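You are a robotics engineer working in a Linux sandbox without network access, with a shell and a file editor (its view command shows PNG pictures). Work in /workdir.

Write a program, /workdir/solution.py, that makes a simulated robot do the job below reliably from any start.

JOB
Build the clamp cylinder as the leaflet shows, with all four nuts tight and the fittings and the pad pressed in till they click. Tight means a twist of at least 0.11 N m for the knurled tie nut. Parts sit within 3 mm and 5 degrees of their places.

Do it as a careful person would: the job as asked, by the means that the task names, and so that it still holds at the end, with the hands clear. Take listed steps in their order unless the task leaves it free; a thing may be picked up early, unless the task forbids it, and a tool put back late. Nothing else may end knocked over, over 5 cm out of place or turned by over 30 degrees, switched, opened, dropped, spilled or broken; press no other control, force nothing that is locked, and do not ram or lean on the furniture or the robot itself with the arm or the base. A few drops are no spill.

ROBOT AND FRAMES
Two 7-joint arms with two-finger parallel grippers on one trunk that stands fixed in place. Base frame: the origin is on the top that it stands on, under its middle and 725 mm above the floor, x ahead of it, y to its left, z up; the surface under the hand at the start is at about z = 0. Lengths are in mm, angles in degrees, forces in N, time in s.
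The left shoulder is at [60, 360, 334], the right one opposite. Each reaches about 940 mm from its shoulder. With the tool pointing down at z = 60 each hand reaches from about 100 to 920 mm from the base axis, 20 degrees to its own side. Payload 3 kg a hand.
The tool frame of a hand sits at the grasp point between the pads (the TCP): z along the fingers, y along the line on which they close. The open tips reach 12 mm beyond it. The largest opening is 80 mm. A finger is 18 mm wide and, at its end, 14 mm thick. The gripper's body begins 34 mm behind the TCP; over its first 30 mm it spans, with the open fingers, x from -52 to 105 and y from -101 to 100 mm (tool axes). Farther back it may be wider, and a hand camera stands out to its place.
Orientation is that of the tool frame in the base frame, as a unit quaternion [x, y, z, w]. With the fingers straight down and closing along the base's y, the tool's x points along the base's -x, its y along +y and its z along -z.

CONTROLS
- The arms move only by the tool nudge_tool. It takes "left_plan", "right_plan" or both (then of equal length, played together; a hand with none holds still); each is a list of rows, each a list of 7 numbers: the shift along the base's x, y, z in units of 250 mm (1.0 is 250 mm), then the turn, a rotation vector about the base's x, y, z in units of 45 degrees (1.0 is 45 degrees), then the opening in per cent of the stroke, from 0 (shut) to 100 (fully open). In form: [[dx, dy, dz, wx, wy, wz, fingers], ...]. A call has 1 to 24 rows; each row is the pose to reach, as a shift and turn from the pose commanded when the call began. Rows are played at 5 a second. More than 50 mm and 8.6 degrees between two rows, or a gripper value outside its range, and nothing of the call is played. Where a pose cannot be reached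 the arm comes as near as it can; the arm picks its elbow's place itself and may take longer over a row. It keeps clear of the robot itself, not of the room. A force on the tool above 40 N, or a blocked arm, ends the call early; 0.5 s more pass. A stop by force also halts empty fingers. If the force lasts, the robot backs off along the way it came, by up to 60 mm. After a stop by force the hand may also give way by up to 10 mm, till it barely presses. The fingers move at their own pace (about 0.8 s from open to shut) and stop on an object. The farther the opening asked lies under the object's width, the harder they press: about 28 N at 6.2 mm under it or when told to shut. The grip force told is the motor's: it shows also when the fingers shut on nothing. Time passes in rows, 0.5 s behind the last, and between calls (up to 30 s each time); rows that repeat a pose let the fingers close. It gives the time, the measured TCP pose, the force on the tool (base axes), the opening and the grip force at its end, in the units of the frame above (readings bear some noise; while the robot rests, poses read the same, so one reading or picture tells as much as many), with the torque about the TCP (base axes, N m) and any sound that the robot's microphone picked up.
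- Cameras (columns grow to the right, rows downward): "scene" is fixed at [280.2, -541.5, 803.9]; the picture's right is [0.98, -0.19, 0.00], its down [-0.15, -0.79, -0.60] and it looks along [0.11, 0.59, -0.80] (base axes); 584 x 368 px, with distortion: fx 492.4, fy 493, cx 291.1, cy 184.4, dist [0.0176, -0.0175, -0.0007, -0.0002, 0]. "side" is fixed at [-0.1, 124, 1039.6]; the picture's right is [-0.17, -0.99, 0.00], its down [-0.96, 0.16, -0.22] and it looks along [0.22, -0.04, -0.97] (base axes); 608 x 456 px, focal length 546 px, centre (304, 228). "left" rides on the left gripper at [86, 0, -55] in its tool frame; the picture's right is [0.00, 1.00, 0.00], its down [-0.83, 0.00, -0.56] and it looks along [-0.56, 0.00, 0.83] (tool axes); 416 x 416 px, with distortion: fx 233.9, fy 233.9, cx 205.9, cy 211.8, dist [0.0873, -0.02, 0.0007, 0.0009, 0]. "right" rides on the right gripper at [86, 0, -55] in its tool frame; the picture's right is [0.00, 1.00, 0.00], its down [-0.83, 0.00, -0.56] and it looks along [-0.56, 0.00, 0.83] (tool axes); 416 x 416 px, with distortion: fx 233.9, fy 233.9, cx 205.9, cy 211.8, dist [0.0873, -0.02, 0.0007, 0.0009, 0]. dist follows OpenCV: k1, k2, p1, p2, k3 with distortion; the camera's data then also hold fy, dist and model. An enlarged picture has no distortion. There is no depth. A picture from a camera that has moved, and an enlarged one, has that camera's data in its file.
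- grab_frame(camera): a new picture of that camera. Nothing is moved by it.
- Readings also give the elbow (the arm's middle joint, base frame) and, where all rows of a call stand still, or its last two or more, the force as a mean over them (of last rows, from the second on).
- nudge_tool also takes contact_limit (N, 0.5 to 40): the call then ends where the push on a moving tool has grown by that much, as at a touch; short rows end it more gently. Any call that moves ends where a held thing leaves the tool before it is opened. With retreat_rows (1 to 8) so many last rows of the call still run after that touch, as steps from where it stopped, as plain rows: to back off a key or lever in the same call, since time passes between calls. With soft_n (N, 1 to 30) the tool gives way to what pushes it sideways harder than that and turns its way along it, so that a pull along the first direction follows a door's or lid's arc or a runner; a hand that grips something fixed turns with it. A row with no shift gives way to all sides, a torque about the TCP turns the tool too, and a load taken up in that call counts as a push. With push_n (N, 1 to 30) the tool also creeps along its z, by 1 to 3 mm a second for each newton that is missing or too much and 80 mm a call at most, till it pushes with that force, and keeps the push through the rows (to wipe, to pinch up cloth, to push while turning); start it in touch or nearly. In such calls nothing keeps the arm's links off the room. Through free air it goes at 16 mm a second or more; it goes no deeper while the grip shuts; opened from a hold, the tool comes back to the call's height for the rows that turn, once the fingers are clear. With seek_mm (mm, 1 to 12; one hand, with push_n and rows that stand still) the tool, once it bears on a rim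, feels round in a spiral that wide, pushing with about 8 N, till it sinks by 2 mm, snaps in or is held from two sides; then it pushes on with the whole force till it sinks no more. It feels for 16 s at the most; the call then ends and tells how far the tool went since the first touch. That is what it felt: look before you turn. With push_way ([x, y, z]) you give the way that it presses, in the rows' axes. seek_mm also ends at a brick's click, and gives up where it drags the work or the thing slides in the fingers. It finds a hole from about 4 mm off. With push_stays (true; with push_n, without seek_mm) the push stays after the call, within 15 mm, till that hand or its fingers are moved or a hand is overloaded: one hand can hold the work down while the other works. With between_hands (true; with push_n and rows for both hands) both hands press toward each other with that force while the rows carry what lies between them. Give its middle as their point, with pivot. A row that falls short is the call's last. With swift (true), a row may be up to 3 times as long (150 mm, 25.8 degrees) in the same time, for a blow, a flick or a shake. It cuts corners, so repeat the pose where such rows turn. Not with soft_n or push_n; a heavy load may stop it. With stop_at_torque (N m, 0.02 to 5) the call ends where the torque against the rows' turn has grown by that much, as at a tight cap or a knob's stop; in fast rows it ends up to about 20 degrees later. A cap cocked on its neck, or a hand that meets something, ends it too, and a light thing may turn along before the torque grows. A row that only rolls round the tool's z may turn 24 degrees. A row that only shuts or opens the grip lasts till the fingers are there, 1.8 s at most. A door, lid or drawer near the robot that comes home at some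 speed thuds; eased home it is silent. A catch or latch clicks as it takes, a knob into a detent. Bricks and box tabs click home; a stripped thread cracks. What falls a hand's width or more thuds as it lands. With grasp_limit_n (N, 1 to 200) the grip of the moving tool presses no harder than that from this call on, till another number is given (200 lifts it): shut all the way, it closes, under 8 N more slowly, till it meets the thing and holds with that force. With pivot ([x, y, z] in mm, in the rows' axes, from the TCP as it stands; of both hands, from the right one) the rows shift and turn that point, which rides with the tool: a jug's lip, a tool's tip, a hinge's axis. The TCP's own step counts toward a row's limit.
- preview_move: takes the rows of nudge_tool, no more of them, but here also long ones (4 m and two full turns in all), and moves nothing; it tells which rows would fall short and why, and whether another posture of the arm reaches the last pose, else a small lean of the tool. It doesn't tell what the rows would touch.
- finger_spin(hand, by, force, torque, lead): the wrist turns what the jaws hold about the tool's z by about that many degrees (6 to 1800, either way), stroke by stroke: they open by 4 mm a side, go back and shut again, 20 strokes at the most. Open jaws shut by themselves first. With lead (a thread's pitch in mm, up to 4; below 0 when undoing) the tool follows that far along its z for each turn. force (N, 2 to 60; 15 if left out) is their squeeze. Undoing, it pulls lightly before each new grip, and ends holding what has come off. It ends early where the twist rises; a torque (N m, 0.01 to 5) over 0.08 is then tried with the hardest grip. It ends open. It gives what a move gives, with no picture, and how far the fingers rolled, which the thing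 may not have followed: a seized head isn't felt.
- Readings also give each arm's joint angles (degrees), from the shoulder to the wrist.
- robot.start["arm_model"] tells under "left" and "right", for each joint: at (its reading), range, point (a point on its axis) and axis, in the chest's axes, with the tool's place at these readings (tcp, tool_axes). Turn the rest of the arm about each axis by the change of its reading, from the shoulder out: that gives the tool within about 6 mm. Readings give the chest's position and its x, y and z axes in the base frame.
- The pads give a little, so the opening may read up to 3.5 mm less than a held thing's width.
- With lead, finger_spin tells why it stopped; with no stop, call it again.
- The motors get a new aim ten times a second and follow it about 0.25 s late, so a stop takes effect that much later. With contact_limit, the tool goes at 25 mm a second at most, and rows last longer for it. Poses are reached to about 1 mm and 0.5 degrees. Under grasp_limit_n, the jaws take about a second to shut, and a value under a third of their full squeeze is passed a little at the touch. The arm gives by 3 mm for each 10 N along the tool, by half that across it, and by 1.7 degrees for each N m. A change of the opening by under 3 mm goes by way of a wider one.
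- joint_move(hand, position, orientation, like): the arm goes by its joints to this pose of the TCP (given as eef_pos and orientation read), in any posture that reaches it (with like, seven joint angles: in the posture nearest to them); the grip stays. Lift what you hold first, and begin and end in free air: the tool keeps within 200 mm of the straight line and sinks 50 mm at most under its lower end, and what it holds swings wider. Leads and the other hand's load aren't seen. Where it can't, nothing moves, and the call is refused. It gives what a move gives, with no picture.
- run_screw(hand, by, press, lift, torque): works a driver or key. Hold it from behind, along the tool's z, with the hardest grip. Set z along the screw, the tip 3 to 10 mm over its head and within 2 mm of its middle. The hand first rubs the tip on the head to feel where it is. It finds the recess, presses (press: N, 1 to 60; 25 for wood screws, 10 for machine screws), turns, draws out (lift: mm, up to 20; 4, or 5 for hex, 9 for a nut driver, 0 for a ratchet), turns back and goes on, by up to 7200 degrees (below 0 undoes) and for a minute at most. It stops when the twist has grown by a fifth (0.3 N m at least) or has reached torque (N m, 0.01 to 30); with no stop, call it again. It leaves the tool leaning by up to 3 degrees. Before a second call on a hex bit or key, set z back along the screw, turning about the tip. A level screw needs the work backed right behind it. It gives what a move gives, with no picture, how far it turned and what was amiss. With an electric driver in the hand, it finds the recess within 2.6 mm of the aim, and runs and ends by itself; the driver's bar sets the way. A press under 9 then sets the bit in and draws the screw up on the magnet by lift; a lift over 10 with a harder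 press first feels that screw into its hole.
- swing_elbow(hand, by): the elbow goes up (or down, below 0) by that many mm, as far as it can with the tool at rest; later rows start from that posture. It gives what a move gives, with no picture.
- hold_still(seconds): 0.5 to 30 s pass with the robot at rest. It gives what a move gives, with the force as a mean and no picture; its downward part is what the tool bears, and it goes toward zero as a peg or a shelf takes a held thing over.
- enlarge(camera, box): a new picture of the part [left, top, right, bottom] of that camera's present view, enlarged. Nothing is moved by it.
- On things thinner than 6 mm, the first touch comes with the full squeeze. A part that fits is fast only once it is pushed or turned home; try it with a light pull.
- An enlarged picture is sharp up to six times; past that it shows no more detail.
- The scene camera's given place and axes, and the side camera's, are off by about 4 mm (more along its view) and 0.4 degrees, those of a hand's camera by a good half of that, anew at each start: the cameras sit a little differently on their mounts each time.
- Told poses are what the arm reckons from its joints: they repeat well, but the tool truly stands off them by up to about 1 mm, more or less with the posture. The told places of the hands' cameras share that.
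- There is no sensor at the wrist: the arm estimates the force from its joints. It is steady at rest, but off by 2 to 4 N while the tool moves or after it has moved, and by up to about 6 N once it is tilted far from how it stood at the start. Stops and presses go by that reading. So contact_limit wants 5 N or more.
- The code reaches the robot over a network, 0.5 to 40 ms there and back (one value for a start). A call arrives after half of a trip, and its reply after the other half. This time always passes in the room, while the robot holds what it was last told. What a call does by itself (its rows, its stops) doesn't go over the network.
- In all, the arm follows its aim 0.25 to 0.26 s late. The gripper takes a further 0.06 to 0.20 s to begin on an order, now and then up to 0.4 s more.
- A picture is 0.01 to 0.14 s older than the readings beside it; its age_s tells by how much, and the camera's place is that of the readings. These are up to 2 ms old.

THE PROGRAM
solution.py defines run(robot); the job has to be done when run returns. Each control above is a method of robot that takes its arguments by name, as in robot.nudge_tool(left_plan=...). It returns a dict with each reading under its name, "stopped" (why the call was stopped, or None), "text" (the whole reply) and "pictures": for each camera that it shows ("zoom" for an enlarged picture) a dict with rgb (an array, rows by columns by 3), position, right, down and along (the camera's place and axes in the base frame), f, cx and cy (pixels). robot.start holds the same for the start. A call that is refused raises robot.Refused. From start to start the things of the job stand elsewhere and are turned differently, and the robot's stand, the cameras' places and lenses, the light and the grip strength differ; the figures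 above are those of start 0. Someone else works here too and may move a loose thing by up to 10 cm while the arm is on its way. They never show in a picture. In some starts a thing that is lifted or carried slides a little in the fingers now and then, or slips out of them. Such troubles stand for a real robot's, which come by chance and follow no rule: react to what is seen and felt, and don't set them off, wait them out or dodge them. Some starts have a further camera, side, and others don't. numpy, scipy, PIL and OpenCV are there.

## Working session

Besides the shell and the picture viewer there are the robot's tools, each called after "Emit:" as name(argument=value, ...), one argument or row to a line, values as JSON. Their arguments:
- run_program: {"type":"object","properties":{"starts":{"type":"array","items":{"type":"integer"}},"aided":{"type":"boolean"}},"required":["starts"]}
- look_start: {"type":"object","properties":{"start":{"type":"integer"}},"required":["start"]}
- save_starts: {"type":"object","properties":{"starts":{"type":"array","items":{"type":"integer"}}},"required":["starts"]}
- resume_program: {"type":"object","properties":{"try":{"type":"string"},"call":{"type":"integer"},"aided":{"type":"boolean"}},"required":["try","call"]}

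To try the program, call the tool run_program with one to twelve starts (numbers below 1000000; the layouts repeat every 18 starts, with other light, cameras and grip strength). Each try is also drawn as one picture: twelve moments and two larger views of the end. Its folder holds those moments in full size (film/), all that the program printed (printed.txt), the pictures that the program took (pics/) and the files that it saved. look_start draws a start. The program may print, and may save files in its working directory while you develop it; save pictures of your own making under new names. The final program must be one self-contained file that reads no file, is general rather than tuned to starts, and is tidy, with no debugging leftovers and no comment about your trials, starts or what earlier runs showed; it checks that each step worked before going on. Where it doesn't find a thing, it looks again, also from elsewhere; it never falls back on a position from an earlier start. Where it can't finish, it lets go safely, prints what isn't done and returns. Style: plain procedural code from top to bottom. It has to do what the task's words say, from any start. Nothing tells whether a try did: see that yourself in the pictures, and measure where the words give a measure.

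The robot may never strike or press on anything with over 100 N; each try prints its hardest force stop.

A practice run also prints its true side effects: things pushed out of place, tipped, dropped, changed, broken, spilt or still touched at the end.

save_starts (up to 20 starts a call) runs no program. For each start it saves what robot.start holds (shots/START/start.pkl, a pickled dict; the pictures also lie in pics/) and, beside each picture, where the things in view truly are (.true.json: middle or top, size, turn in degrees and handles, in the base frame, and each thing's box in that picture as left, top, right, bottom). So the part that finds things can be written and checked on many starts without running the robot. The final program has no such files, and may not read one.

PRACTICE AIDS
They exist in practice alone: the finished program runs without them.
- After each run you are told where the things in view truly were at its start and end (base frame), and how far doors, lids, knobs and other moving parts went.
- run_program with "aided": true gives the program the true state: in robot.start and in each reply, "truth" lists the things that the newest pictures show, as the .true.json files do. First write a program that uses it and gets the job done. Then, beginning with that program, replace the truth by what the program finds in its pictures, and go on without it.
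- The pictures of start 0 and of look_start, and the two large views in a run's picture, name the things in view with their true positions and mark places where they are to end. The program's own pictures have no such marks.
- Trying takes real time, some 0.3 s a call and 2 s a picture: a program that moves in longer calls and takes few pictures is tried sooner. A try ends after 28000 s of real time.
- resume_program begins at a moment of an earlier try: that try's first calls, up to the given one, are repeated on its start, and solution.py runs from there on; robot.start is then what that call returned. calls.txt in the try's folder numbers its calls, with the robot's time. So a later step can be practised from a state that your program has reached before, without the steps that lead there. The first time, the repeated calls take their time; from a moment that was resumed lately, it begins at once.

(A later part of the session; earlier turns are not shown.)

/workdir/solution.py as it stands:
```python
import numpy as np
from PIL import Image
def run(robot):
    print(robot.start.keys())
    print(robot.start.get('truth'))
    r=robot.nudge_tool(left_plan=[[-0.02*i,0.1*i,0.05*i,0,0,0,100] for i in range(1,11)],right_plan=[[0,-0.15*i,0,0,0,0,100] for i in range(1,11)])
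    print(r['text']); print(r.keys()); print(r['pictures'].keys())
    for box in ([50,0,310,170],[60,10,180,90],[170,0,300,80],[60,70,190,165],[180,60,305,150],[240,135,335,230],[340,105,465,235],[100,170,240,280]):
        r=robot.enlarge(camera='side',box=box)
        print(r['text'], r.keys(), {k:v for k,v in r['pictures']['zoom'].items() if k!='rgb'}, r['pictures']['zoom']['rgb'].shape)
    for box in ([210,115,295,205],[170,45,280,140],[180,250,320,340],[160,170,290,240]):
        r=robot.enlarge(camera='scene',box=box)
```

View /workdir/pics/a.png

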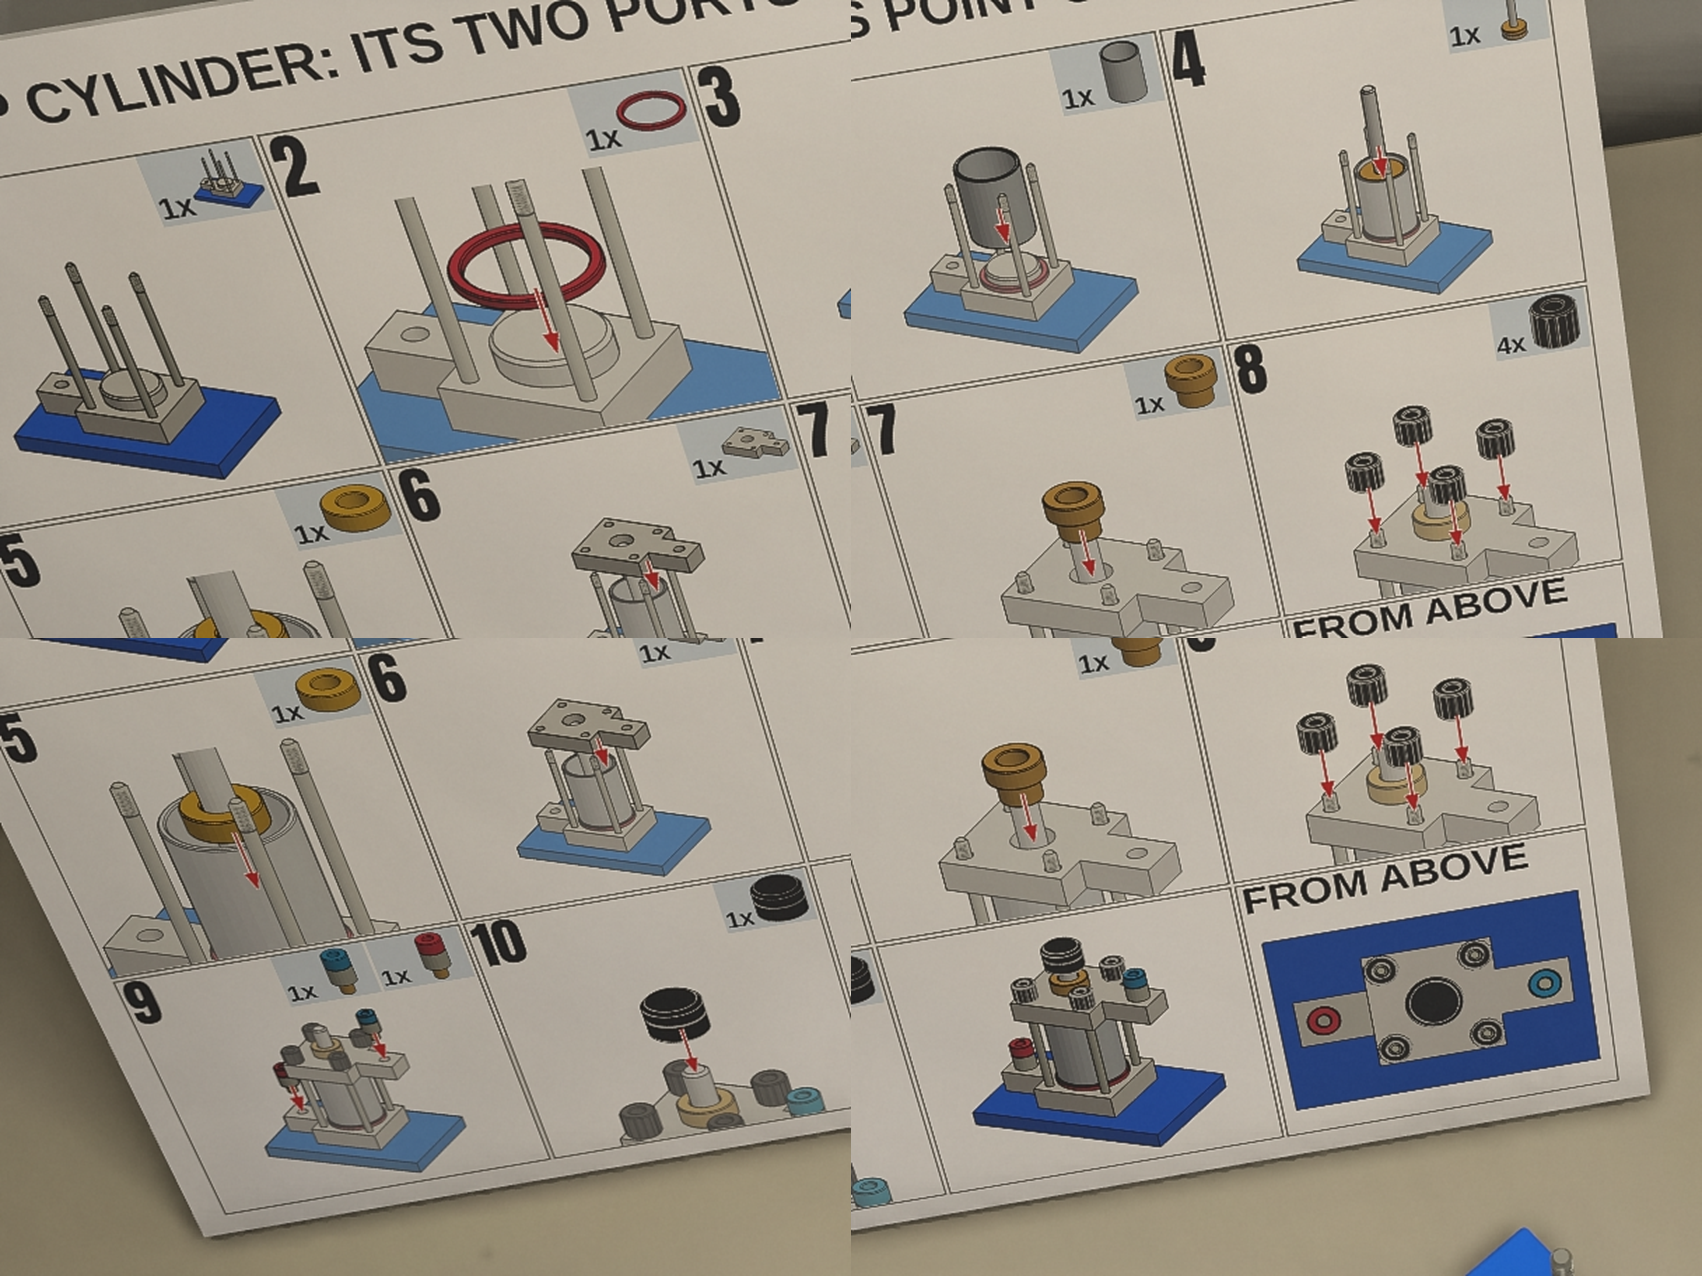

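View /workdir/pics/b.png

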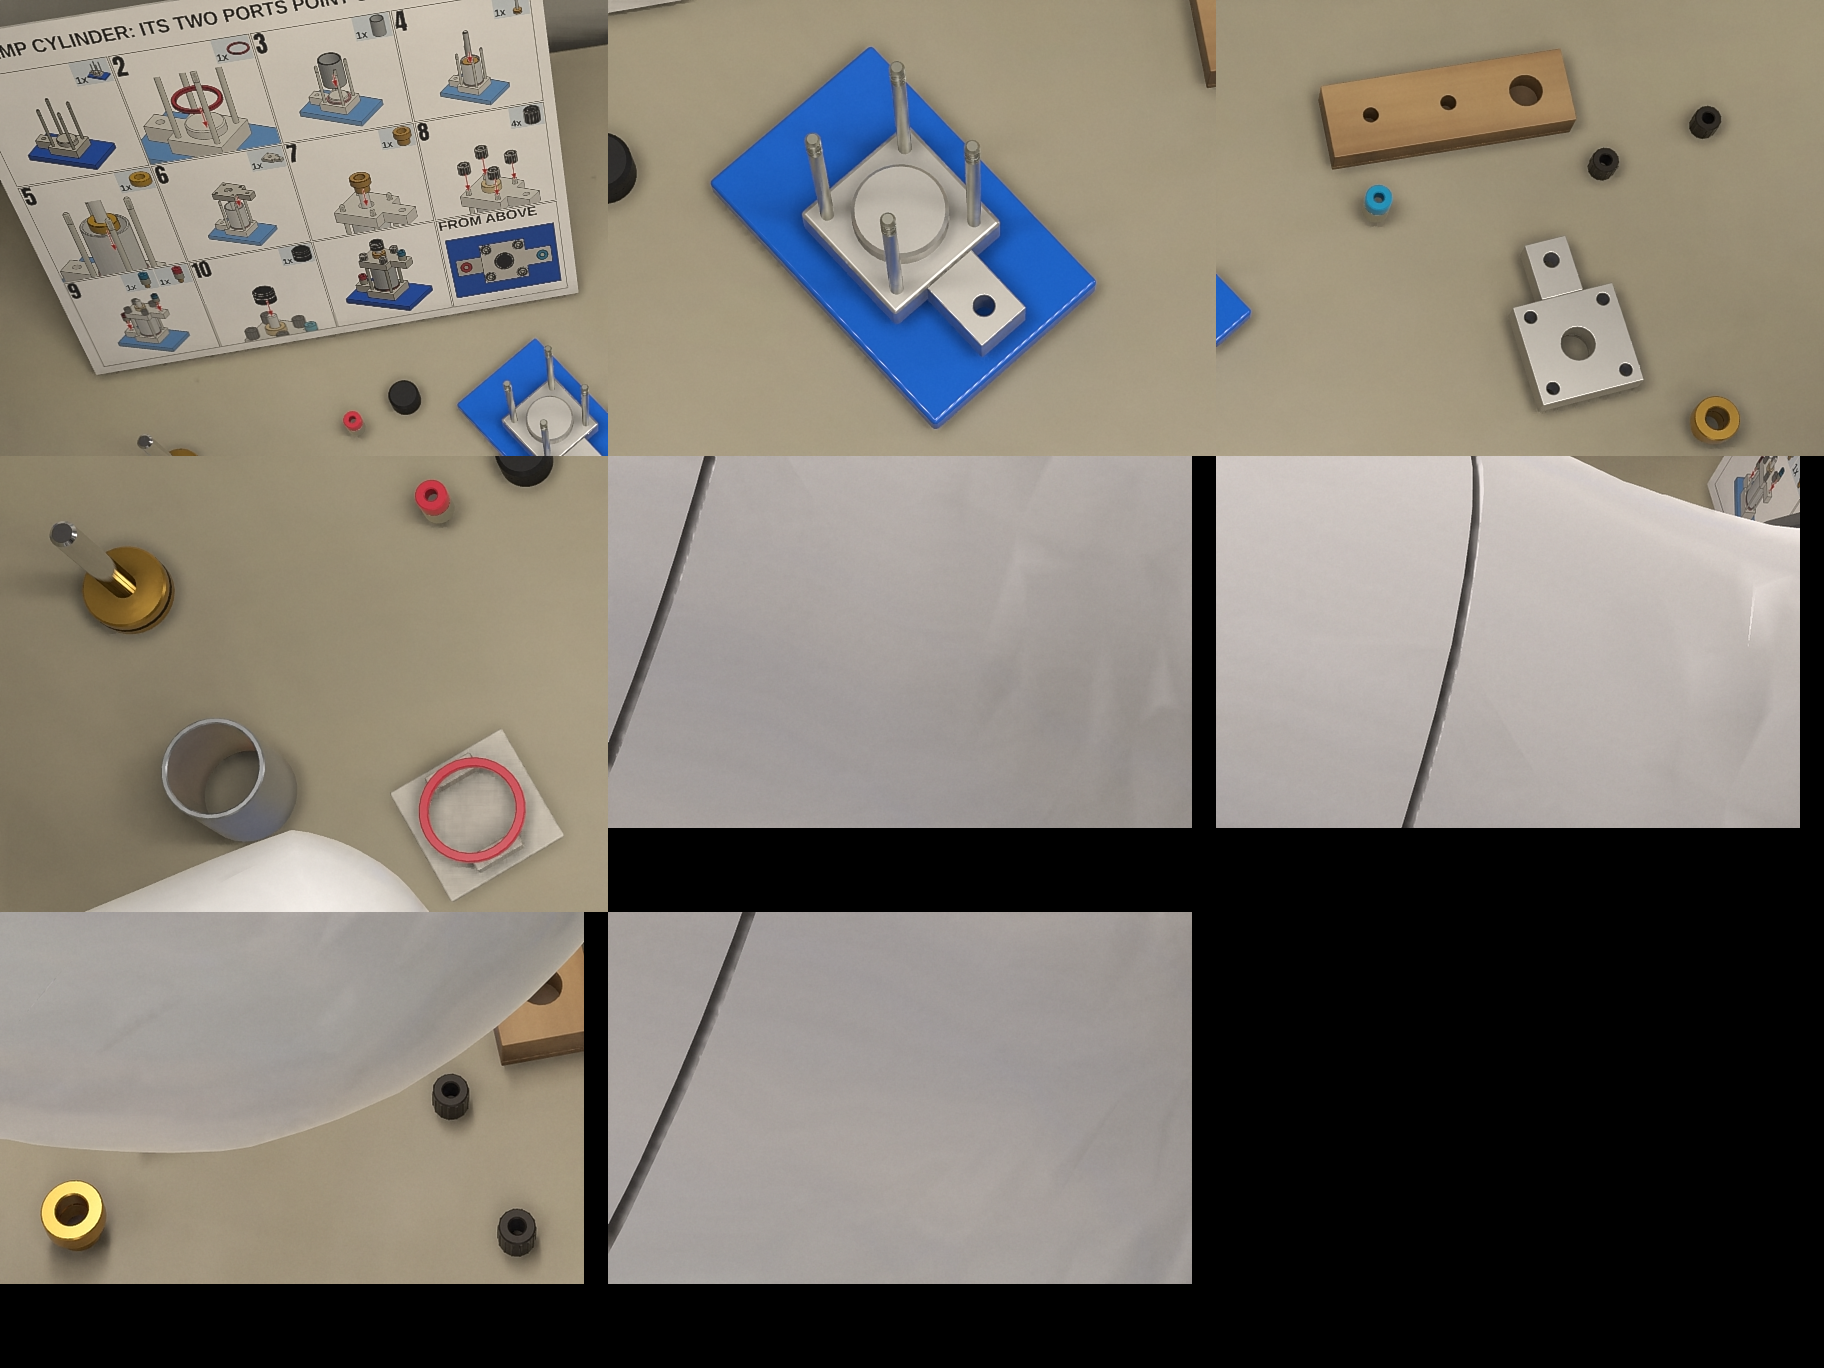

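```bash
cd /workdir; cat > lay.py <<'E'
import json,glob,pickle
import numpy as np
def truth(i):
    T={}
    for f in glob.glob(f'/workdir/shots/{i}/pics/*.true.json'):
        for t in json.load(open(f))['things']:
            T[(t['name'],tuple(t['centre']))]=t
    return list(T.values())
if __name__=='__main__':
    from collections import defaultdict
    D=defaultdict(list)
    for i in range(18):
        for t in truth(i): D[t['name']].append((i,t))
    for n,l in D.items():
        c=np.array([t['centre'] for i,t in l]); s=np.array([t['size'] for i,t in l])
        print(n,len(l),c.min(0),c.max(0),s.min(0),s.max(0),set(t['tilt'] for i,t in l))
    for n in ('cylinder foot','cylinder leaflet','barrel gasket','cylinder head','fitting block'):
        print(n,[(i,*[int(v) for v in t['centre'][:2]],int(t['yaw'])) for i,t in D[n]])
    for i in range(18):
        d=pickle.load(open(f'shots/{i}/start.pkl','rb'))
        p=d['pictures']
        print(i,d['left_eef_pos'],d['right_eef_pos'],d['chest position'],d['arm_model']['left']['point'][0],p['left']['f'],p['left']['cx'],p['left']['rgb'].shape,p['left']['position']-d['left_eef_pos'],p['left']['along'],p['scene']['position'])
E
python3 lay.py; python3 -c "
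import cv2,scipy,numpy;print(cv2.__version__,scipy.__version__,numpy.__version__)
import importlib
for m in ('matplotlib','torch','sklearn','skimage','mujoco','numba'):
    print(m, importlib.util.find_spec(m))"; which gcc g++
```

```text
cylinder foot 18 [151. -84.  60.] [617. 385.  60.] [140.  90. 119.] [140.  90. 119.] {0}
barrel gasket 18 [143.  46.  14.] [363. 484.  14.] [49. 49.  4.] [49. 49.  4.] {0}
cylinder barrel 18 [ 93. -61.  30.] [552. 556.  30.] [46. 46. 60.] [46. 46. 60.] {0}
piston 18 [131. -66.  50.] [471. 418.  50.] [ 39.  38. 100.] [ 39.  38. 100.] {0}
buffer ring 18 [ 58. -42.   5.] [432. 517.   5.] [28. 28. 10.] [28. 28. 10.] {0}
cylinder head 18 [  59. -298.   10.] [573. 121.  10.] [91. 58. 20.] [91. 58. 20.] {0}
rod bush 18 [  94. -318.   11.] [581. 180.  11.] [25. 24. 22.] [25. 24. 22.] {0}
knurled tie nut 72 [  50. -323.    7.] [627. 214.   7.] [15. 15. 14.] [15. 15. 14.] {0}
red air fitting 18 [  97. -411.    8.] [565. 268.  16.] [15. 15. 31.] [15. 15. 31.] {0, 90}
blue air fitting 18 [ 170. -365.   16.] [552. 312.  16.] [15. 15. 31.] [15. 15. 31.] {0}
pressure pad 18 [166. -39.   9.] [461. 503.   9.] [26. 26. 18.] [26. 26. 18.] {0}
cylinder leaflet 18 [542. 150. 133.] [629. 501. 133.] [420. 193. 265.] [420. 193. 265.] {0}
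fitting block 16 [ 395. -250.   10.] [445.  50.  10.] [140.  44.  20.] [140.  44.  20.] {0}
gasket rest 2 [360. 211.   6.] [363. 484.   6.] [60. 60. 12.] [60. 60. 12.] {0}
cylinder foot [(0, 328, 106, 33), (1, 401, 284, 121), (2, 316, 116, 2), (3, 343, 153, -156), (4, 309, 385, -27), (5, 308, -37, -129), (6, 194, 62, -176), (7, 172, -22, -4), (8, 434, 230, -89), (9, 319, 8, 63), (10, 218, 83, 169), (11, 327, 60, 177), (12, 151, -84, 10), (13, 270, -78, 166), (14, 312, 285, 3), (15, 270, -10, -113), (16, 617, 10, 76), (17, 377, 229, -67)]
cylinder leaflet [(0, 542, 274, -89), (1, 618, 163, -88), (2, 610, 239, -91), (3, 616, 393, -93), (4, 573, 287, -92), (5, 609, 214, -88), (6, 629, 250, -90), (7, 629, 250, -90), (8, 621, 150, -88), (9, 588, 289, -88), (10, 546, 206, -91), (11, 614, 206, -91), (12, 579, 350, -88), (13, 629, 150, -90), (14, 623, 393, -89), (15, 629, 250, -90), (16, 603, 358, -93), (17, 621, 501, -91)]
barrel gasket [(0, 209, 270, -68), (1, 224, 137, -84), (2, 293, 240, -111), (3, 246, 288, -77), (4, 209, 171, -100), (5, 314, 160, -62), (6, 222, 220, -128), (7, 243, 192, -75), (8, 212, 46, -81), (9, 252, 222, -87), (10, 277, 267, -67), (11, 165, 141, -77), (12, 363, 211, -107), (13, 143, 50, -81), (14, 303, 394, -121), (15, 215, 140, -89), (16, 208, 285, -84), (17, 360, 484, -55)]
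cylinder head [(0, 260, -141, 5), (1, 121, -121, -53), (2, 216, -197, 65), (3, 174, -84, -123), (4, 333, -298, -137), (5, 59, -131, 153), (6, 100, -195, 139), (7, 339, -267, -102), (8, 412, -91, -103), (9, 212, -141, 98), (10, 319, -119, -87), (11, 313, -200, -82), (12, 320, -96, -6), (13, 573, -223, -81), (14, 100, 121, 140), (15, 123, -96, -111), (16, 342, -178, -175), (17, 541, -89, -71)]
fitting block [(0, 395, -100, -90), (1, 445, -250, -90), (2, 445, -100, -90), (3, 445, -50, -90), (4, 395, -150, -90), (5, 445, -250, -90), (6, 445, -150, -90), (7, 445, -150, -90), (8, 445, -250, -90), (9, 443, -129, -91), (10, 395, -150, -90), (11, 445, -150, -90), (13, 445, -250, -90), (14, 445, 50, -90), (15, 445, -150, -90), (16, 445, -50, -90)]
0 [477.8, 447.5, 291.7] [553.7, -83.3, 306.7] [-0.0, 0.0, 334.1] [60.0, 360.0, 0.0] 233.9 205.9 (416, 416, 3) [-85.8   0.2  54.6] [ 0.5607  0.001  -0.828 ] [ 280.2 -541.5  803.9]
1 [605.5, 181.4, 275.6] [557.9, -373.1, 318.1] [0.0, 0.0, 334.1] [60.0, 360.0, 0.0] 233.9 205.9 (416, 416, 3) [-86.3   0.4  54.4] [ 5.627e-01  8.000e-04 -8.267e-01] [478.7 595.1 854.6]
2 [533.6, 168.4, 262.8] [473.0, -234.3, 331.7] [-0.0, 0.2, 334.1] [60.0, 360.0, 0.0] 233.9 205.9 (416, 416, 3) [-86.1   0.7  54.4] [ 5.624e-01  5.000e-04 -8.269e-01] [ 199.  -628.7  754.3]
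3 [515.7, 430.1, 264.0] [554.4, -78.6, 307.0] [-0.0, -0.2, 334.0] [60.0, 360.0, 0.0] 233.9 205.9 (416, 416, 3) [-85.2   0.3  54. ] [ 5.621e-01  8.000e-04 -8.271e-01] [ 477.7 -716.1  422.6]
4 [477.3, 355.2, 345.2] [547.0, -118.1, 313.6] [-0.0, 0.1, 334.0] [60.0, 360.0, 0.0] 233.9 205.9 (416, 416, 3) [-85.8  -0.9  54.1] [ 5.618e-01  6.000e-04 -8.273e-01] [  460.5 -1158.5   459.3]
5 [630.6, 125.8, 341.2] [458.2, -368.8, 346.7] [0.0, -0.2, 334.0] [60.0, 360.0, 0.0] 233.9 205.9 (416, 416, 3) [-85.4  -0.9  54.4] [ 5.612e-01  5.000e-04 -8.277e-01] [443.5 846.2 455.9]
6 [546.1, 391.2, 286.1] [592.8, -121.6, 309.3] [0.0, -0.1, 334.0] [60.0, 360.0, 0.0] 233.9 205.9 (416, 416, 3) [-86.3   0.2  54.4] [ 5.602e-01  1.000e-04 -8.283e-01] [ 408.8 -569.7  777.3]
7 [556.4, 62.6, 318.8] [507.1, -312.7, 262.4] [0.0, -0.1, 334.0] [60.0, 360.0, 0.0] 233.9 205.9 (416, 416, 3) [-85.7  -0.4  54.9] [ 5.612e-01  3.000e-04 -8.277e-01] [-9.820e+01 -6.000e-01  8.904e+02]
8 [594.8, 186.0, 312.7] [518.9, -230.5, 280.1] [-0.2, 0.1, 333.9] [60.0, 360.0, 0.0] 233.9 205.9 (416, 416, 3) [-85.4  -0.6  54.5] [ 5.625e-01 -7.000e-04 -8.268e-01] [ 258.8 -625.2  769.3]
9 [518.4, 295.5, 270.0] [519.4, -249.0, 348.0] [0.0, -0.1, 333.9] [60.0, 360.0, 0.0] 233.9 205.9 (416, 416, 3) [-86.1  -0.8  54.4] [ 5.624e-01  8.000e-04 -8.269e-01] [ 270.1 -765.1  644.1]
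10 [548.9, 109.6, 276.0] [542.3, -361.0, 353.3] [-0.0, 0.1, 334.1] [60.0, 360.0, 0.0] 233.9 205.9 (416, 416, 3) [-86.2  -0.7  54.4] [ 5.609e-01 -2.000e-04 -8.279e-01] [388.8 642.8 871.6]
11 [649.4, 242.0, 290.0] [641.6, -215.2, 323.4] [0.0, 0.1, 333.9] [60.0, 360.0, 0.0] 233.9 205.9 (416, 416, 3) [-85.1   0.2  54.5] [ 0.5629  0.0017 -0.8265] [525.2 809.8 676.3]
12 [517.3, 178.7, 252.6] [527.2, -232.6, 279.0] [0.0, -0.1, 334.1] [60.0, 360.0, 0.0] 233.9 205.9 (416, 416, 3) [-85.1   0.4  54.2] [ 5.627e-01 -8.000e-04 -8.266e-01] [111.2 920.8 667.4]
13 [571.6, 68.9, 323.8] [452.3, -356.0, 247.1] [-0.1, 0.0, 333.8] [60.0, 360.0, 0.0] 233.9 205.9 (416, 416, 3) [-85.1  -0.3  54.6] [ 0.5617  0.0012 -0.8273] [134.8 664.9 713.4]
14 [426.0, 524.7, 349.1] [485.0, 9.6, 341.3] [0.0, 0.0, 334.0] [60.0, 360.0, 0.0] 233.9 205.9 (416, 416, 3) [-85.2  -0.4  54. ] [ 5.632e-01  5.000e-04 -8.263e-01] [ 109.5  184.6 1053.4]
15 [643.9, 191.1, 246.4] [605.4, -290.8, 288.9] [-0.1, 0.1, 334.0] [60.0, 360.0, 0.0] 233.9 205.9 (416, 416, 3) [-85.    0.5  54.5] [ 0.5627 -0.0013 -0.8267] [ 400.3  -76.5 1073. ]
16 [524.4, 289.4, 251.1] [622.7, -170.2, 327.9] [0.1, 0.1, 333.9] [60.0, 360.0, 0.0] 233.9 205.9 (416, 416, 3) [-86.6  -0.2  54.1] [ 0.5618  0.0011 -0.8273] [ 378.9 -574.9  716.9]
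17 [354.9, 404.5, 285.6] [575.1, 107.0, 328.7] [-0.1, 0.1, 334.0] [60.0, 360.0, 0.0] 233.9 205.9 (416, 416, 3) [-84.8  -0.2  54.4] [ 0.562   0.0018 -0.8271] [-216.5 -395.3  836.5]
4.12.0 1.16.1 2.3.5
matplotlib None
torch None
sklearn None
skimage None
numba Nonewhich: no gcc in (/usr/local/sbin:/usr/local/bin:/usr/sbin:/usr/bin:/sbin:/bin)
which: no g++ in (/usr/local/sbin:/usr/local/bin:/usr/sbin:/usr/bin:/sbin:/bin)
```

```bash
cd /workdir; cat > laydraw.py <<'E'
from lay import *
import cv2
col={'cylinder foot':(0,80,255),'barrel gasket':(255,0,0),'cylinder barrel':(120,120,120),'piston':(200,150,0),'buffer ring':(255,220,0),'cylinder head':(160,160,160),'rod bush':(160,110,0),'knurled tie nut':(0,0,0),'red air fitting':(255,0,0),'blue air fitting':(0,180,255),'pressure pad':(0,0,0),'cylinder leaflet':(0,160,0),'fitting block':(160,100,50),'gasket rest':(200,200,200)}
s=0.36
tiles=[]
for i in range(18):
    im=np.full((300,440,3),255,np.uint8)
    P=lambda x,y:(int(230-y*s),int(270-x*s))
    for c,r in (((60,360),90),((60,-360),90),((0,0),50)): cv2.circle(im,P(*c),int(r*s),(0,0,0),1)
    T=truth(i)
    for t in T:
        c=np.array(t['centre'][:2]);a=np.radians(t['yaw']);sz=t['size']
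        if sz[0]>55:
            R=np.array([[np.cos(a),-np.sin(a)],[np.sin(a),np.cos(a)]])
            pts=[P(*(c+R@np.array([u*sz[0]/2,v*sz[1]/2]))) for u,v in ((1,1),(1,-1),(-1,-1),(-1,1))]
            cv2.polylines(im,[np.array(pts)],True,col[t['name']],1)
            cv2.line(im,P(*c),P(*(c+R[:,0]*sz[0]/2)),col[t['name']])
        else: cv2.circle(im,P(*c),int(sz[0]/2*s+.5),col[t['name']],-1 if sz[0]<45 else 2)
        if t['tilt']: print(i,t)
    m=[]
    S=[t for t in T if t['size'][0]<55]
    print(i,min(np.hypot(*(np.array(a['centre'])-b['centre'])[:2])-a['size'][0]/2-b['size'][0]/2 for a in S for b in S if a is not b))
    cv2.putText(im,str(i),(5,20),0,0.7,(0,0,0),2);cv2.rectangle(im,(0,0),(439,299),(0,0,0))
    tiles.append(im)
tiles+=[tiles[0]*0]*2
o=np.vstack([np.hstack(tiles[k*4:k*4+4]) for k in range(5)])
cv2.imwrite('pics/a.png',o[...,::-1])
E
python3 laydraw.py
```

```text
0 27.83218389437829
1 36.462376853972415
2 50.19202405202648
3 30.009999000199947
4 30.453272709454048
5 21.400549446402593
6 51.483080554378645
7 33.453107821277925
8 37.81098370604357
9 {'name': 'red air fitting', 'centre': [405.0, -135.0, 8.0], 'size': [15.0, 15.0, 31.0], 'yaw': -126.0, 'tilt': 90, 'foot_top_z': [-2.0, 17.0]}
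9 28.80430001273095
10 41.600291544569984
11 18.241540277189323
12 54.352813742385706
13 28.981089431852205
14 54.58448102845921
15 48.22630868059116
16 40.026311234992846
17 36.264022471905186
```

View /workdir/pics/a.png

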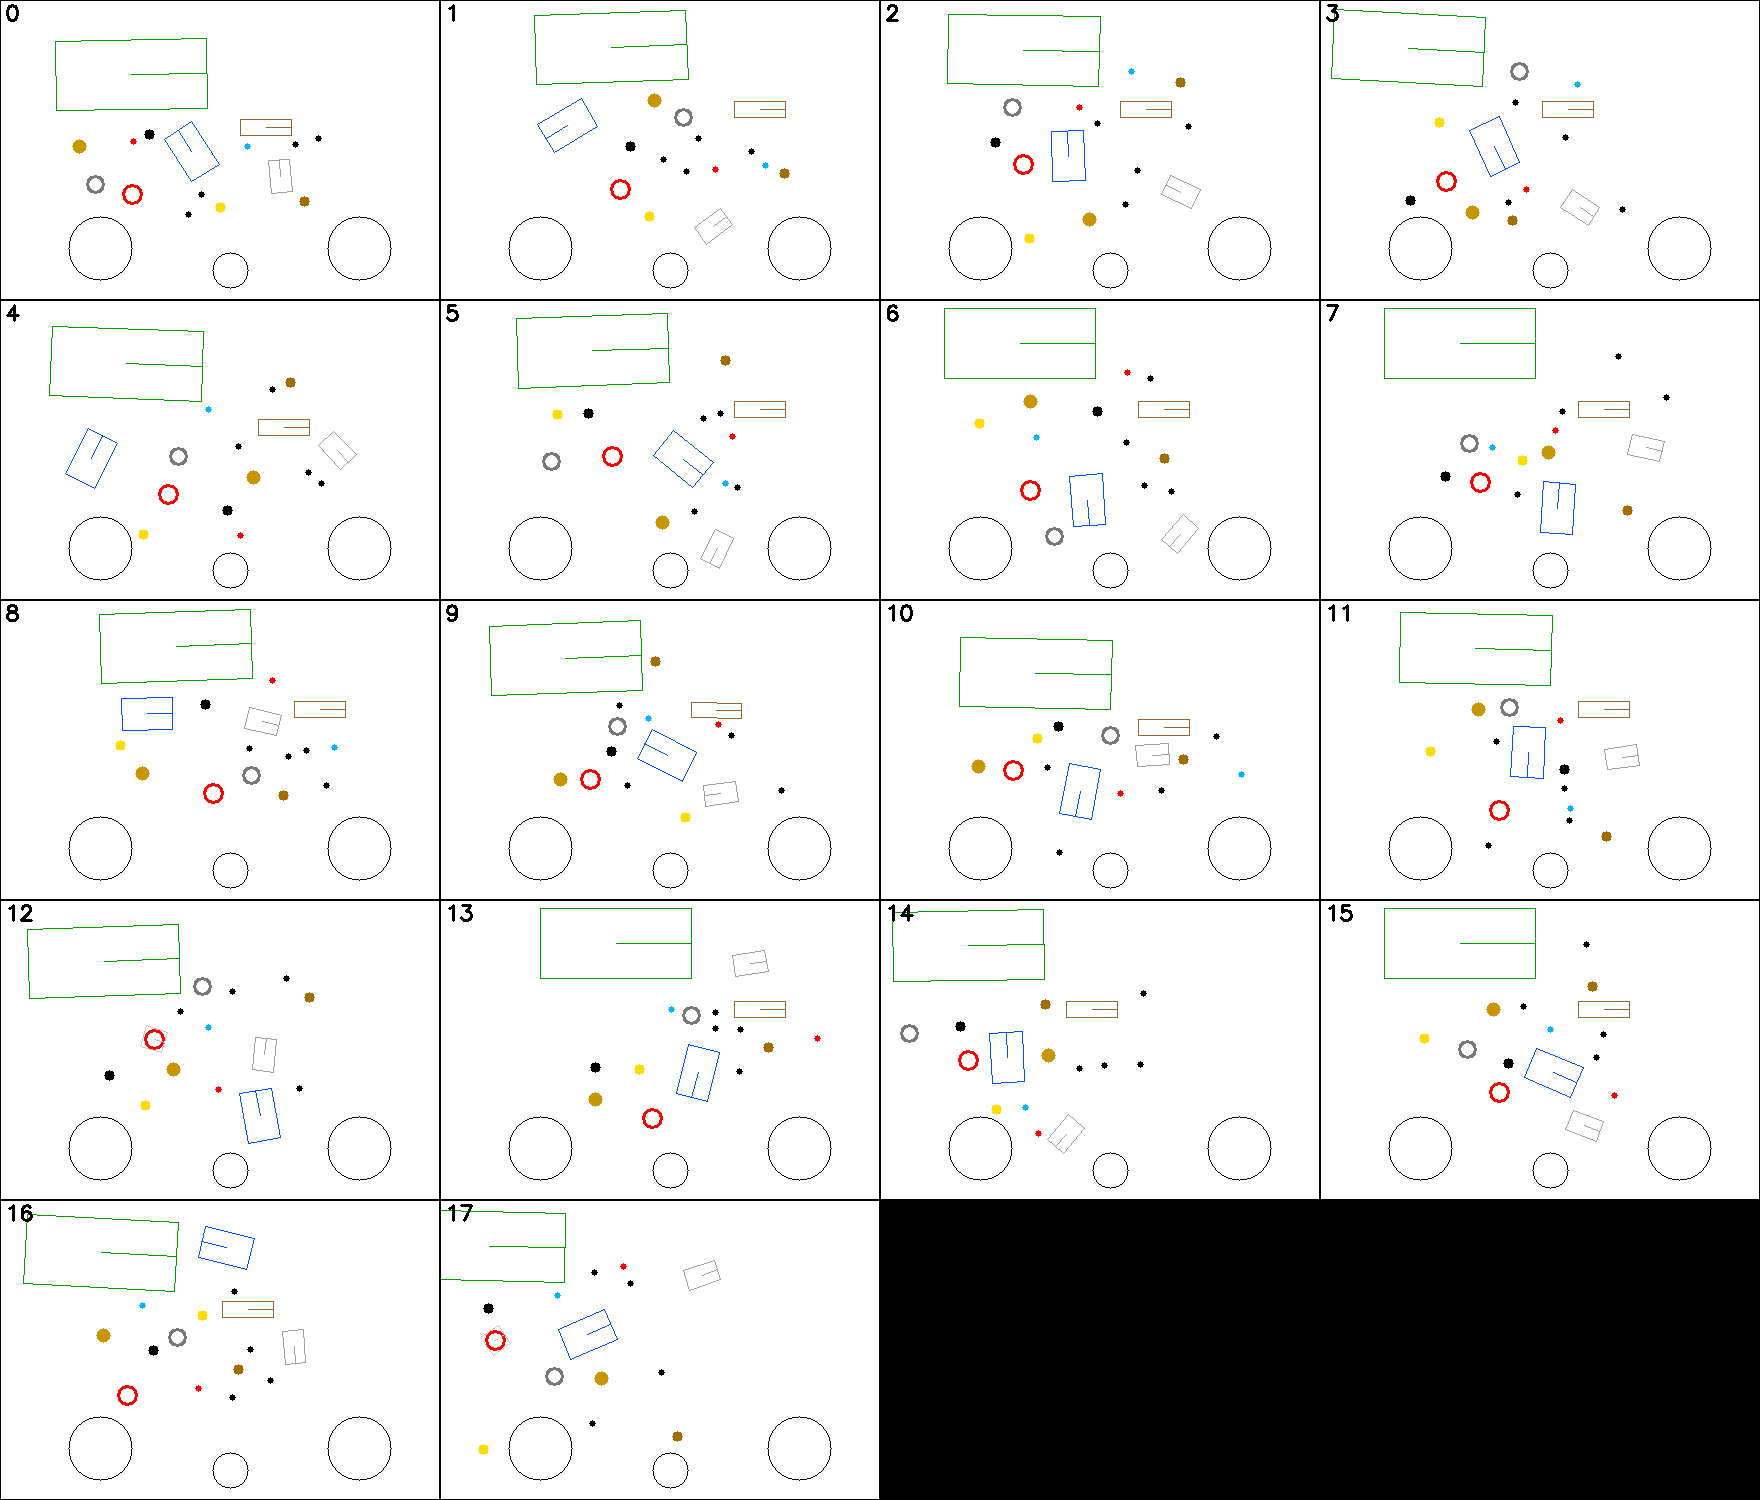

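View /workdir/pics/m_side1.png

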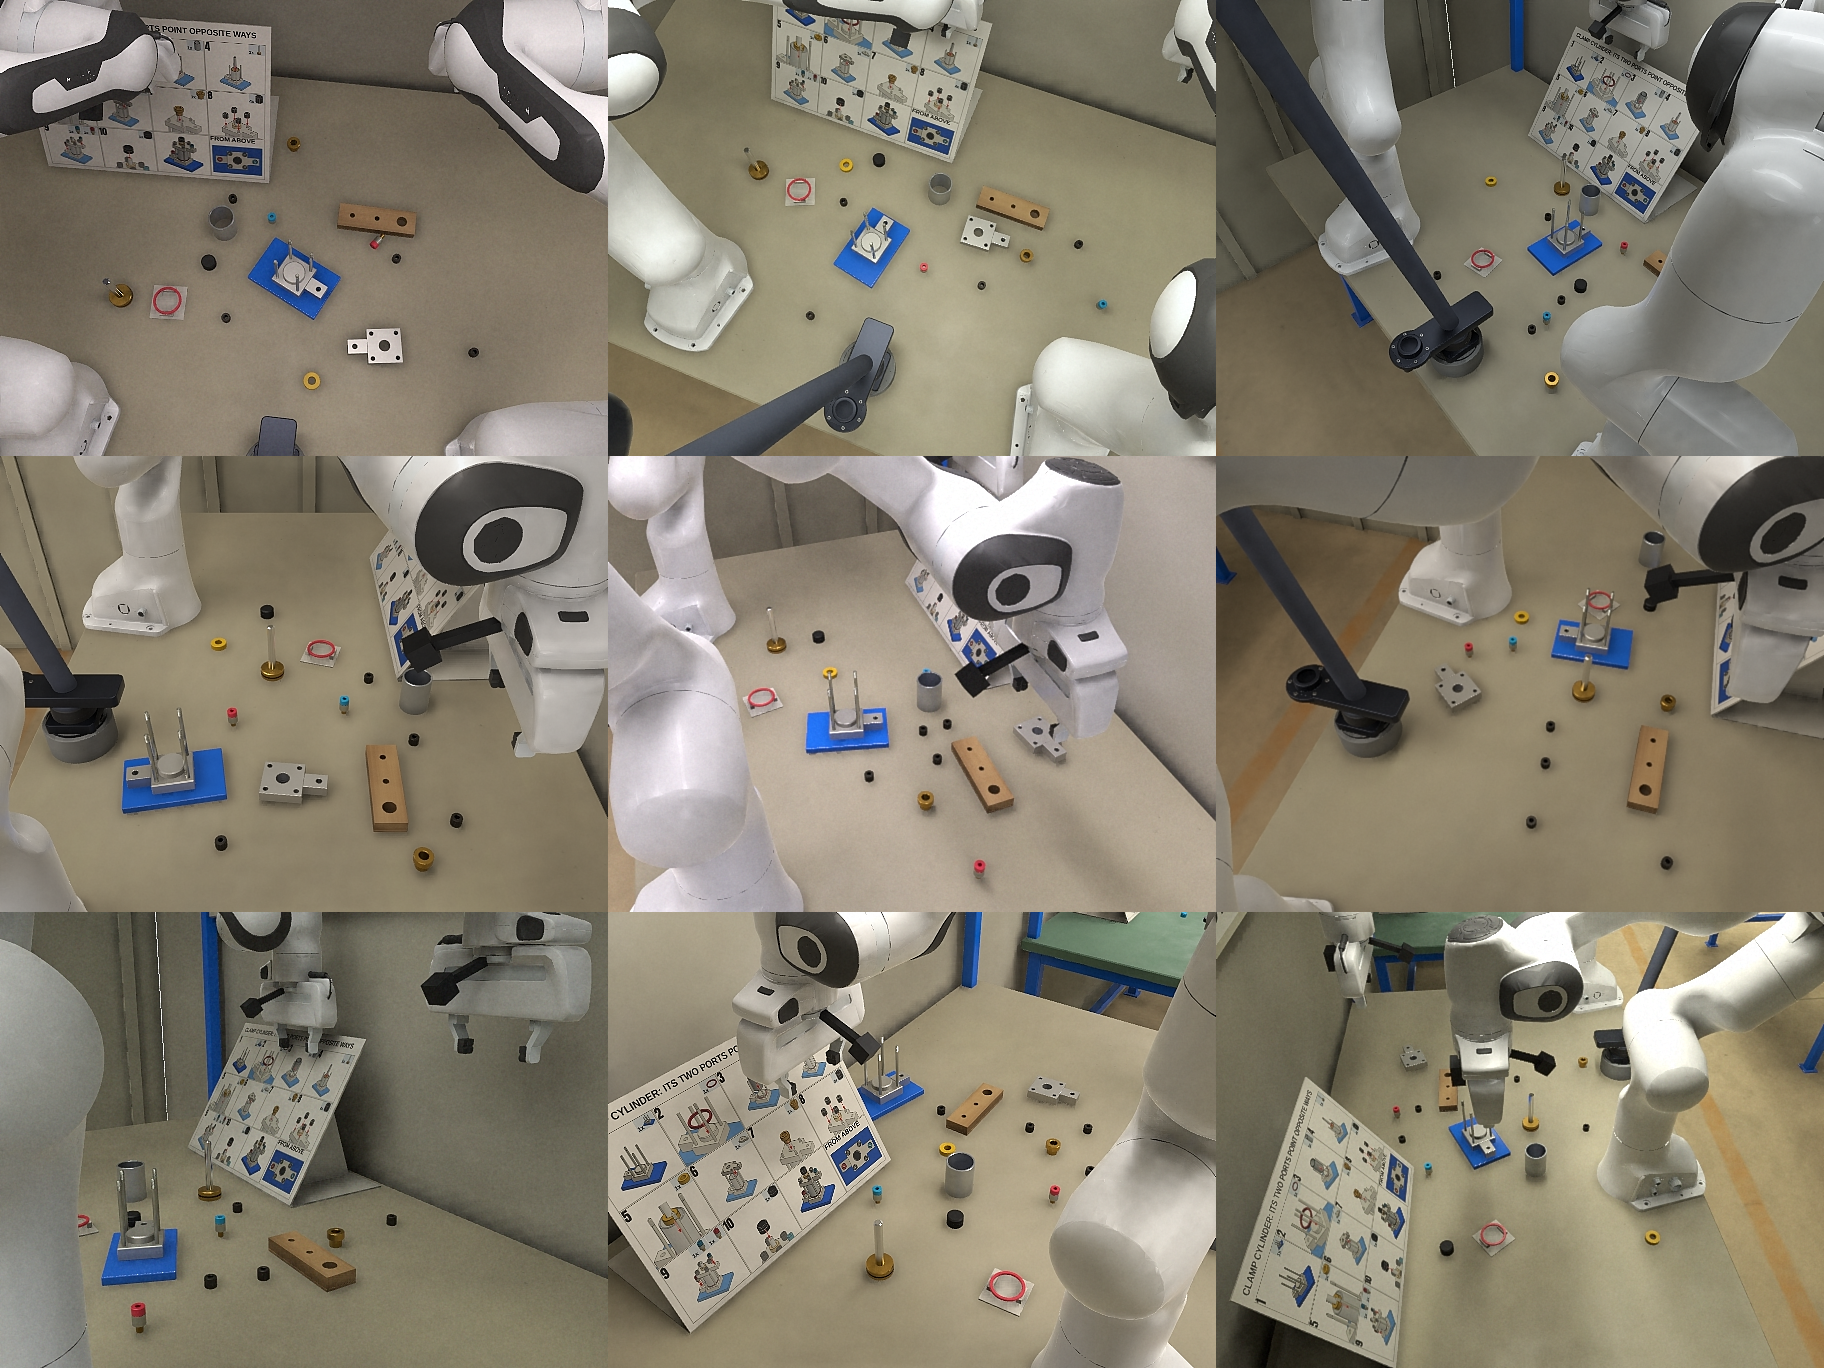

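```bash
cd /workdir; mkdir -p dev; cat > dev/base0.py <<'E'
import numpy as np, pickle, time, os
from scipy.spatial.transform import Rotation as Rot
S={}
LOG=[]
def upd(r):
    S['r']=r
    return r
def pose(h):
    r=S['r']; return np.array(r[h+'_eef_pos'],float),Rot.from_quat(r[h+'_orientation']).as_matrix()
def down(yaw=0,tilt=0,side=0):
    return (Rot.from_euler('z',yaw,degrees=True)*Rot.from_euler('y',180+tilt,degrees=True)*Rot.from_euler('x',side,degrees=True)).as_matrix()
G={'left':100,'right':100}
def go(h,p,R=None,g=None,step=40,ang=7,**kw):
    robot=S['robot']
    if g is not None: G[h]=g
    while True:
        p0,R0=pose(h)
        d=np.array(p,float)-p0
        w=np.zeros(3) if R is None else Rot.from_matrix(R@R0.T).as_rotvec(degrees=True)
        n=int(max(1,np.ceil(np.linalg.norm(d)/step),np.ceil(np.linalg.norm(w)/ang)))
        rows=[[*(d*i/n/250),*(w*i/n/45),G[h]] for i in range(1,min(n,24)+1)]
        r=upd(robot.nudge_tool(**{h+'_plan':[[float(v) for v in x] for x in rows]},**kw))
        if r['stopped']: print('STOP',r['stopped'])
        if n<=24 or r['stopped']: return r
def rel(h,d,w=(0,0,0),g=None,n=1,hold=0,**kw):
    if g is not None: G[h]=g
    d=np.array(d,float);w=np.array(w,float)
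    rows=[[*(d*min(i,n)/n/250),*(w*min(i,n)/n/45),G[h]] for i in range(1,n+hold+1)]
    r=upd(S['robot'].nudge_tool(**{h+'_plan':[[float(v) for v in x] for x in rows]},**kw))
    if r['stopped']: print('STOP',r['stopped'])
    return r
def show(h,tag=''):
    r=S['r']
    extra={k:v for k,v in r.items() if not k.startswith(('left','right','chest')) and k not in('text','truth','pictures','t','stopped','arm_model')}
    print(tag,r['t'],r[h+'_eef_pos'],r[h+'_orientation'],'F',r[h+'_contact_force'],'M',r[h+'_moment'],'w',r[h+'_width'],r[h+'_grip_force'],extra or '')
def snap(cam,box=None,tag=''):
    robot=S['robot']
    r=robot.grab_frame(camera=cam) if box is None else robot.enlarge(camera=cam,box=[int(v) for v in box])
    pic=list(r['pictures'].values())[0]
    LOG.append(dict(tag=tag,cam=cam,pic=pic,truth=r.get('truth'),state={k:v for k,v in S['r'].items() if k not in('pictures','truth')}))
    return pic
def zoom(h,P,half,tag=''):
    p,R=pose(h)
    c=R.T@(np.array(P,float)-p)-np.array([86,0,-54.4])
    x,y,z=c[1],c@[-.827,0,-.562],c@[-.562,0,.827]
    u,v=205.9+233.9*x/z,211.8+233.9*y/z; s=max(35,233.9*half/z)
    u=np.clip(u,s,416-s);v=np.clip(v,s,416-s)
    return snap(h,[u-s,v-s,u+s,v+s],tag)
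def save(): pickle.dump(LOG,open('log.pkl','wb'))
def thing(n,k=0): return [t for t in S['truth'] if t['name']==n][k]
def init(robot):
    S['robot']=robot;upd(robot.start);S['truth']=robot.start.get('truth')
E
cat dev/base0.py - > solution.py <<'E'
def run(robot):
    init(robot); print(os.getcwd(), os.cpu_count())
    t0=time.time()
    go('left',[380,300,330],down(-90,-20)); show('left')
    go('right',[380,0,250],down(0)); show('right')
    print('real',time.time()-t0)
    zoom('left',[380,0,300],130,'gr side')
    zoom('left',[380,0,265],55,'gr side')
    go('right',[380,0,250],down(90)); show('right')
    zoom('left',[380,0,300],130,'gr front')
    zoom('left',[380,0,265],70,'gr front')
    snap('right',tag='open')
    snap('right',[20,250,130,360],'finger l')
    rel('right',[0,0,0],g=0); show('right')
    zoom('left',[380,0,265],55,'gr front')
    snap('right',[130,250,280,400],'finger shut')
    rel('right',[0,0,0],g=30); show('right')
    snap('right',[120,245,290,415],'finger 30')
    print('real',time.time()-t0)
    go('left',[380,450,330],down(0),g=100)
    go('right',[380,0,250],down(0),g=100)
    for n,hf,z in (('cylinder foot',90,150),('cylinder head',60,60),('rod bush',25,40),('knurled tie nut',20,40),('blue air fitting',25,50)):
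        c=np.array(thing(n)['centre'])
        p,R=pose('right'); go('right',[p[0],p[1],170])
        R=down(90 if n in('cylinder foot',) else -30 if n!='rod bush' else 40,-10)
        q=c+R[:,0]*(60 if n=='cylinder foot' else 30)
        go('right',[q[0],q[1],170],R);go('right',[q[0],q[1],z],R);show('right',n)
        zoom('right',c,hf,n)
    save()
E
```

```text
(no output)
```

Emit:
run_program(
  starts=[0],
  aided=true,
)

```text
start 0: the program ran to its end; ended at 40 s after 36 calls; force stops 0; side effects: none; picture: runs/003_start0/film.png
truly, at the start (base frame, mm): cylinder foot middle [328.0, 106.0, 60.0], turned 33.0 degrees; barrel gasket middle [209.0, 270.0, 14.0], turned -68.0 degrees; cylinder barrel middle [237.0, 374.0, 30.0], turned 56.0 degrees; piston middle [342.0, 418.0, 50.0], turned -70.0 degrees; buffer ring middle [174.0, 27.0, 5.0], turned -60.0 degrees; cylinder head middle [260.0, -141.0, 10.0], turned 5.0 degrees; rod bush middle [189.0, -208.0, 11.0], turned 134.0 degrees; knurled tie nut middle [348.0, -183.0, 7.0], turned 98.0 degrees; knurled tie nut middle [154.0, 115.0, 7.0], turned -101.0 degrees; knurled tie nut middle [209.0, 80.0, 7.0], turned -123.0 degrees; knurled tie nut middle [364.0, -246.0, 7.0], turned 89.0 degrees; red air fitting middle [357.0, 268.0, 16.0], turned -72.0 degrees; blue air fitting middle [342.0, -48.0, 16.0], turned -55.0 degrees; pressure pad middle [377.0, 224.0, 9.0], turned -92.0 degrees; cylinder leaflet middle [542.0, 274.0, 133.0], turned -89.0 degrees; fitting block middle [395.0, -100.0, 10.0], turned -90.0 degrees
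truly, at the end (base frame, mm): cylinder foot middle [328.0, 106.0, 60.0], turned 33.0 degrees; barrel gasket middle [209.0, 270.0, 14.0], turned -68.0 degrees; cylinder barrel middle [237.0, 374.0, 30.0], turned 56.0 degrees; piston middle [342.0, 418.0, 50.0], turned -70.0 degrees; buffer ring middle [174.0, 27.0, 5.0], turned -60.0 degrees; cylinder head middle [260.0, -141.0, 10.0], turned 5.0 degrees; rod bush middle [189.0, -208.0, 11.0], turned 134.0 degrees; knurled tie nut middle [348.0, -183.0, 7.0], turned 98.0 degrees; knurled tie nut middle [154.0, 115.0, 7.0], turned -101.0 degrees; knurled tie nut middle [209.0, 80.0, 7.0], turned -123.0 degrees; knurled tie nut middle [364.0, -246.0, 7.0], turned 89.0 degrees; red air fitting middle [357.0, 268.0, 16.0], turned -72.0 degrees; blue air fitting middle [342.0, -48.0, 16.0], turned -55.0 degrees; pressure pad middle [377.0, 224.0, 9.0], turned -92.0 degrees; fitting block middle [395.0, -100.0, 10.0], turned -90.0 degrees; gasket rest middle [209.0, 270.0, 6.0], turned -68.0 degrees
/workdir/runs/003_start0 2
 3.3 [380.1, 299.8, 330.1] [0.696, 0.697, -0.123, 0.123] F [0.4, 0.9, 0.9] M [-0.01, 0.06, 0.03] w 80.1 0.0 
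 5.0 [379.6, -1.1, 249.7] [0.001, 1.0, -0.001, 0.001] F [1.8, -0.5, 0.1] M [0.11, 0.37, 0.0] w 80.1 0.1 
real 4.338637351989746
 8.2 [380.2, 0.4, 249.9] [0.709, -0.705, -0.001, 0.001] F [1.6, -0.9, 0.1] M [0.1, 0.31, -0.12] w 80.1 0.1 
 9.6 [380.2, 0.4, 249.8] [0.708, -0.706, -0.001, 0.001] F [1.2, -0.8, 0.3] M [0.1, 0.24, -0.12] w 0.0 21.7 
 10.7 [380.2, 0.4, 249.8] [0.708, -0.706, -0.001, 0.001] F [1.2, -0.6, 0.3] M [0.06, 0.25, -0.08] w 24.0 0.0 
real 18.201928853988647
cylinder foot 22.1 [328.4, 46.5, 150.5] [-0.702, 0.707, 0.059, 0.063] F [-1.0, 0.4, 1.0] M [0.04, 0.03, 0.09] w 80.1 0.1 
cylinder head 28.4 [234.4, -125.0, 60.4] [0.258, 0.962, -0.025, 0.087] F [1.2, -1.0, 0.8] M [0.08, 0.21, 0.02] w 80.1 0.1 
rod bush 32.1 [219.8, -146.4, 170.7] [0.12, 0.989, -0.013, 0.088] F [0.1, 0.1, 0.8] M [0.11, 0.14, -0.12] w 80.1 0.1 
knurled tie nut 35.2 [322.0, -168.2, 40.2] [0.26, 0.961, -0.022, 0.087] F [0.8, 0.8, 0.3] M [0.02, 0.06, -0.07] w 80.1 0.0 
blue air fitting 39.8 [316.6, -32.8, 49.0] [0.257, 0.962, -0.024, 0.085] F [1.0, -0.6, 1.5] M [0.09, 0.15, -0.03] w 80.1 0.1
```

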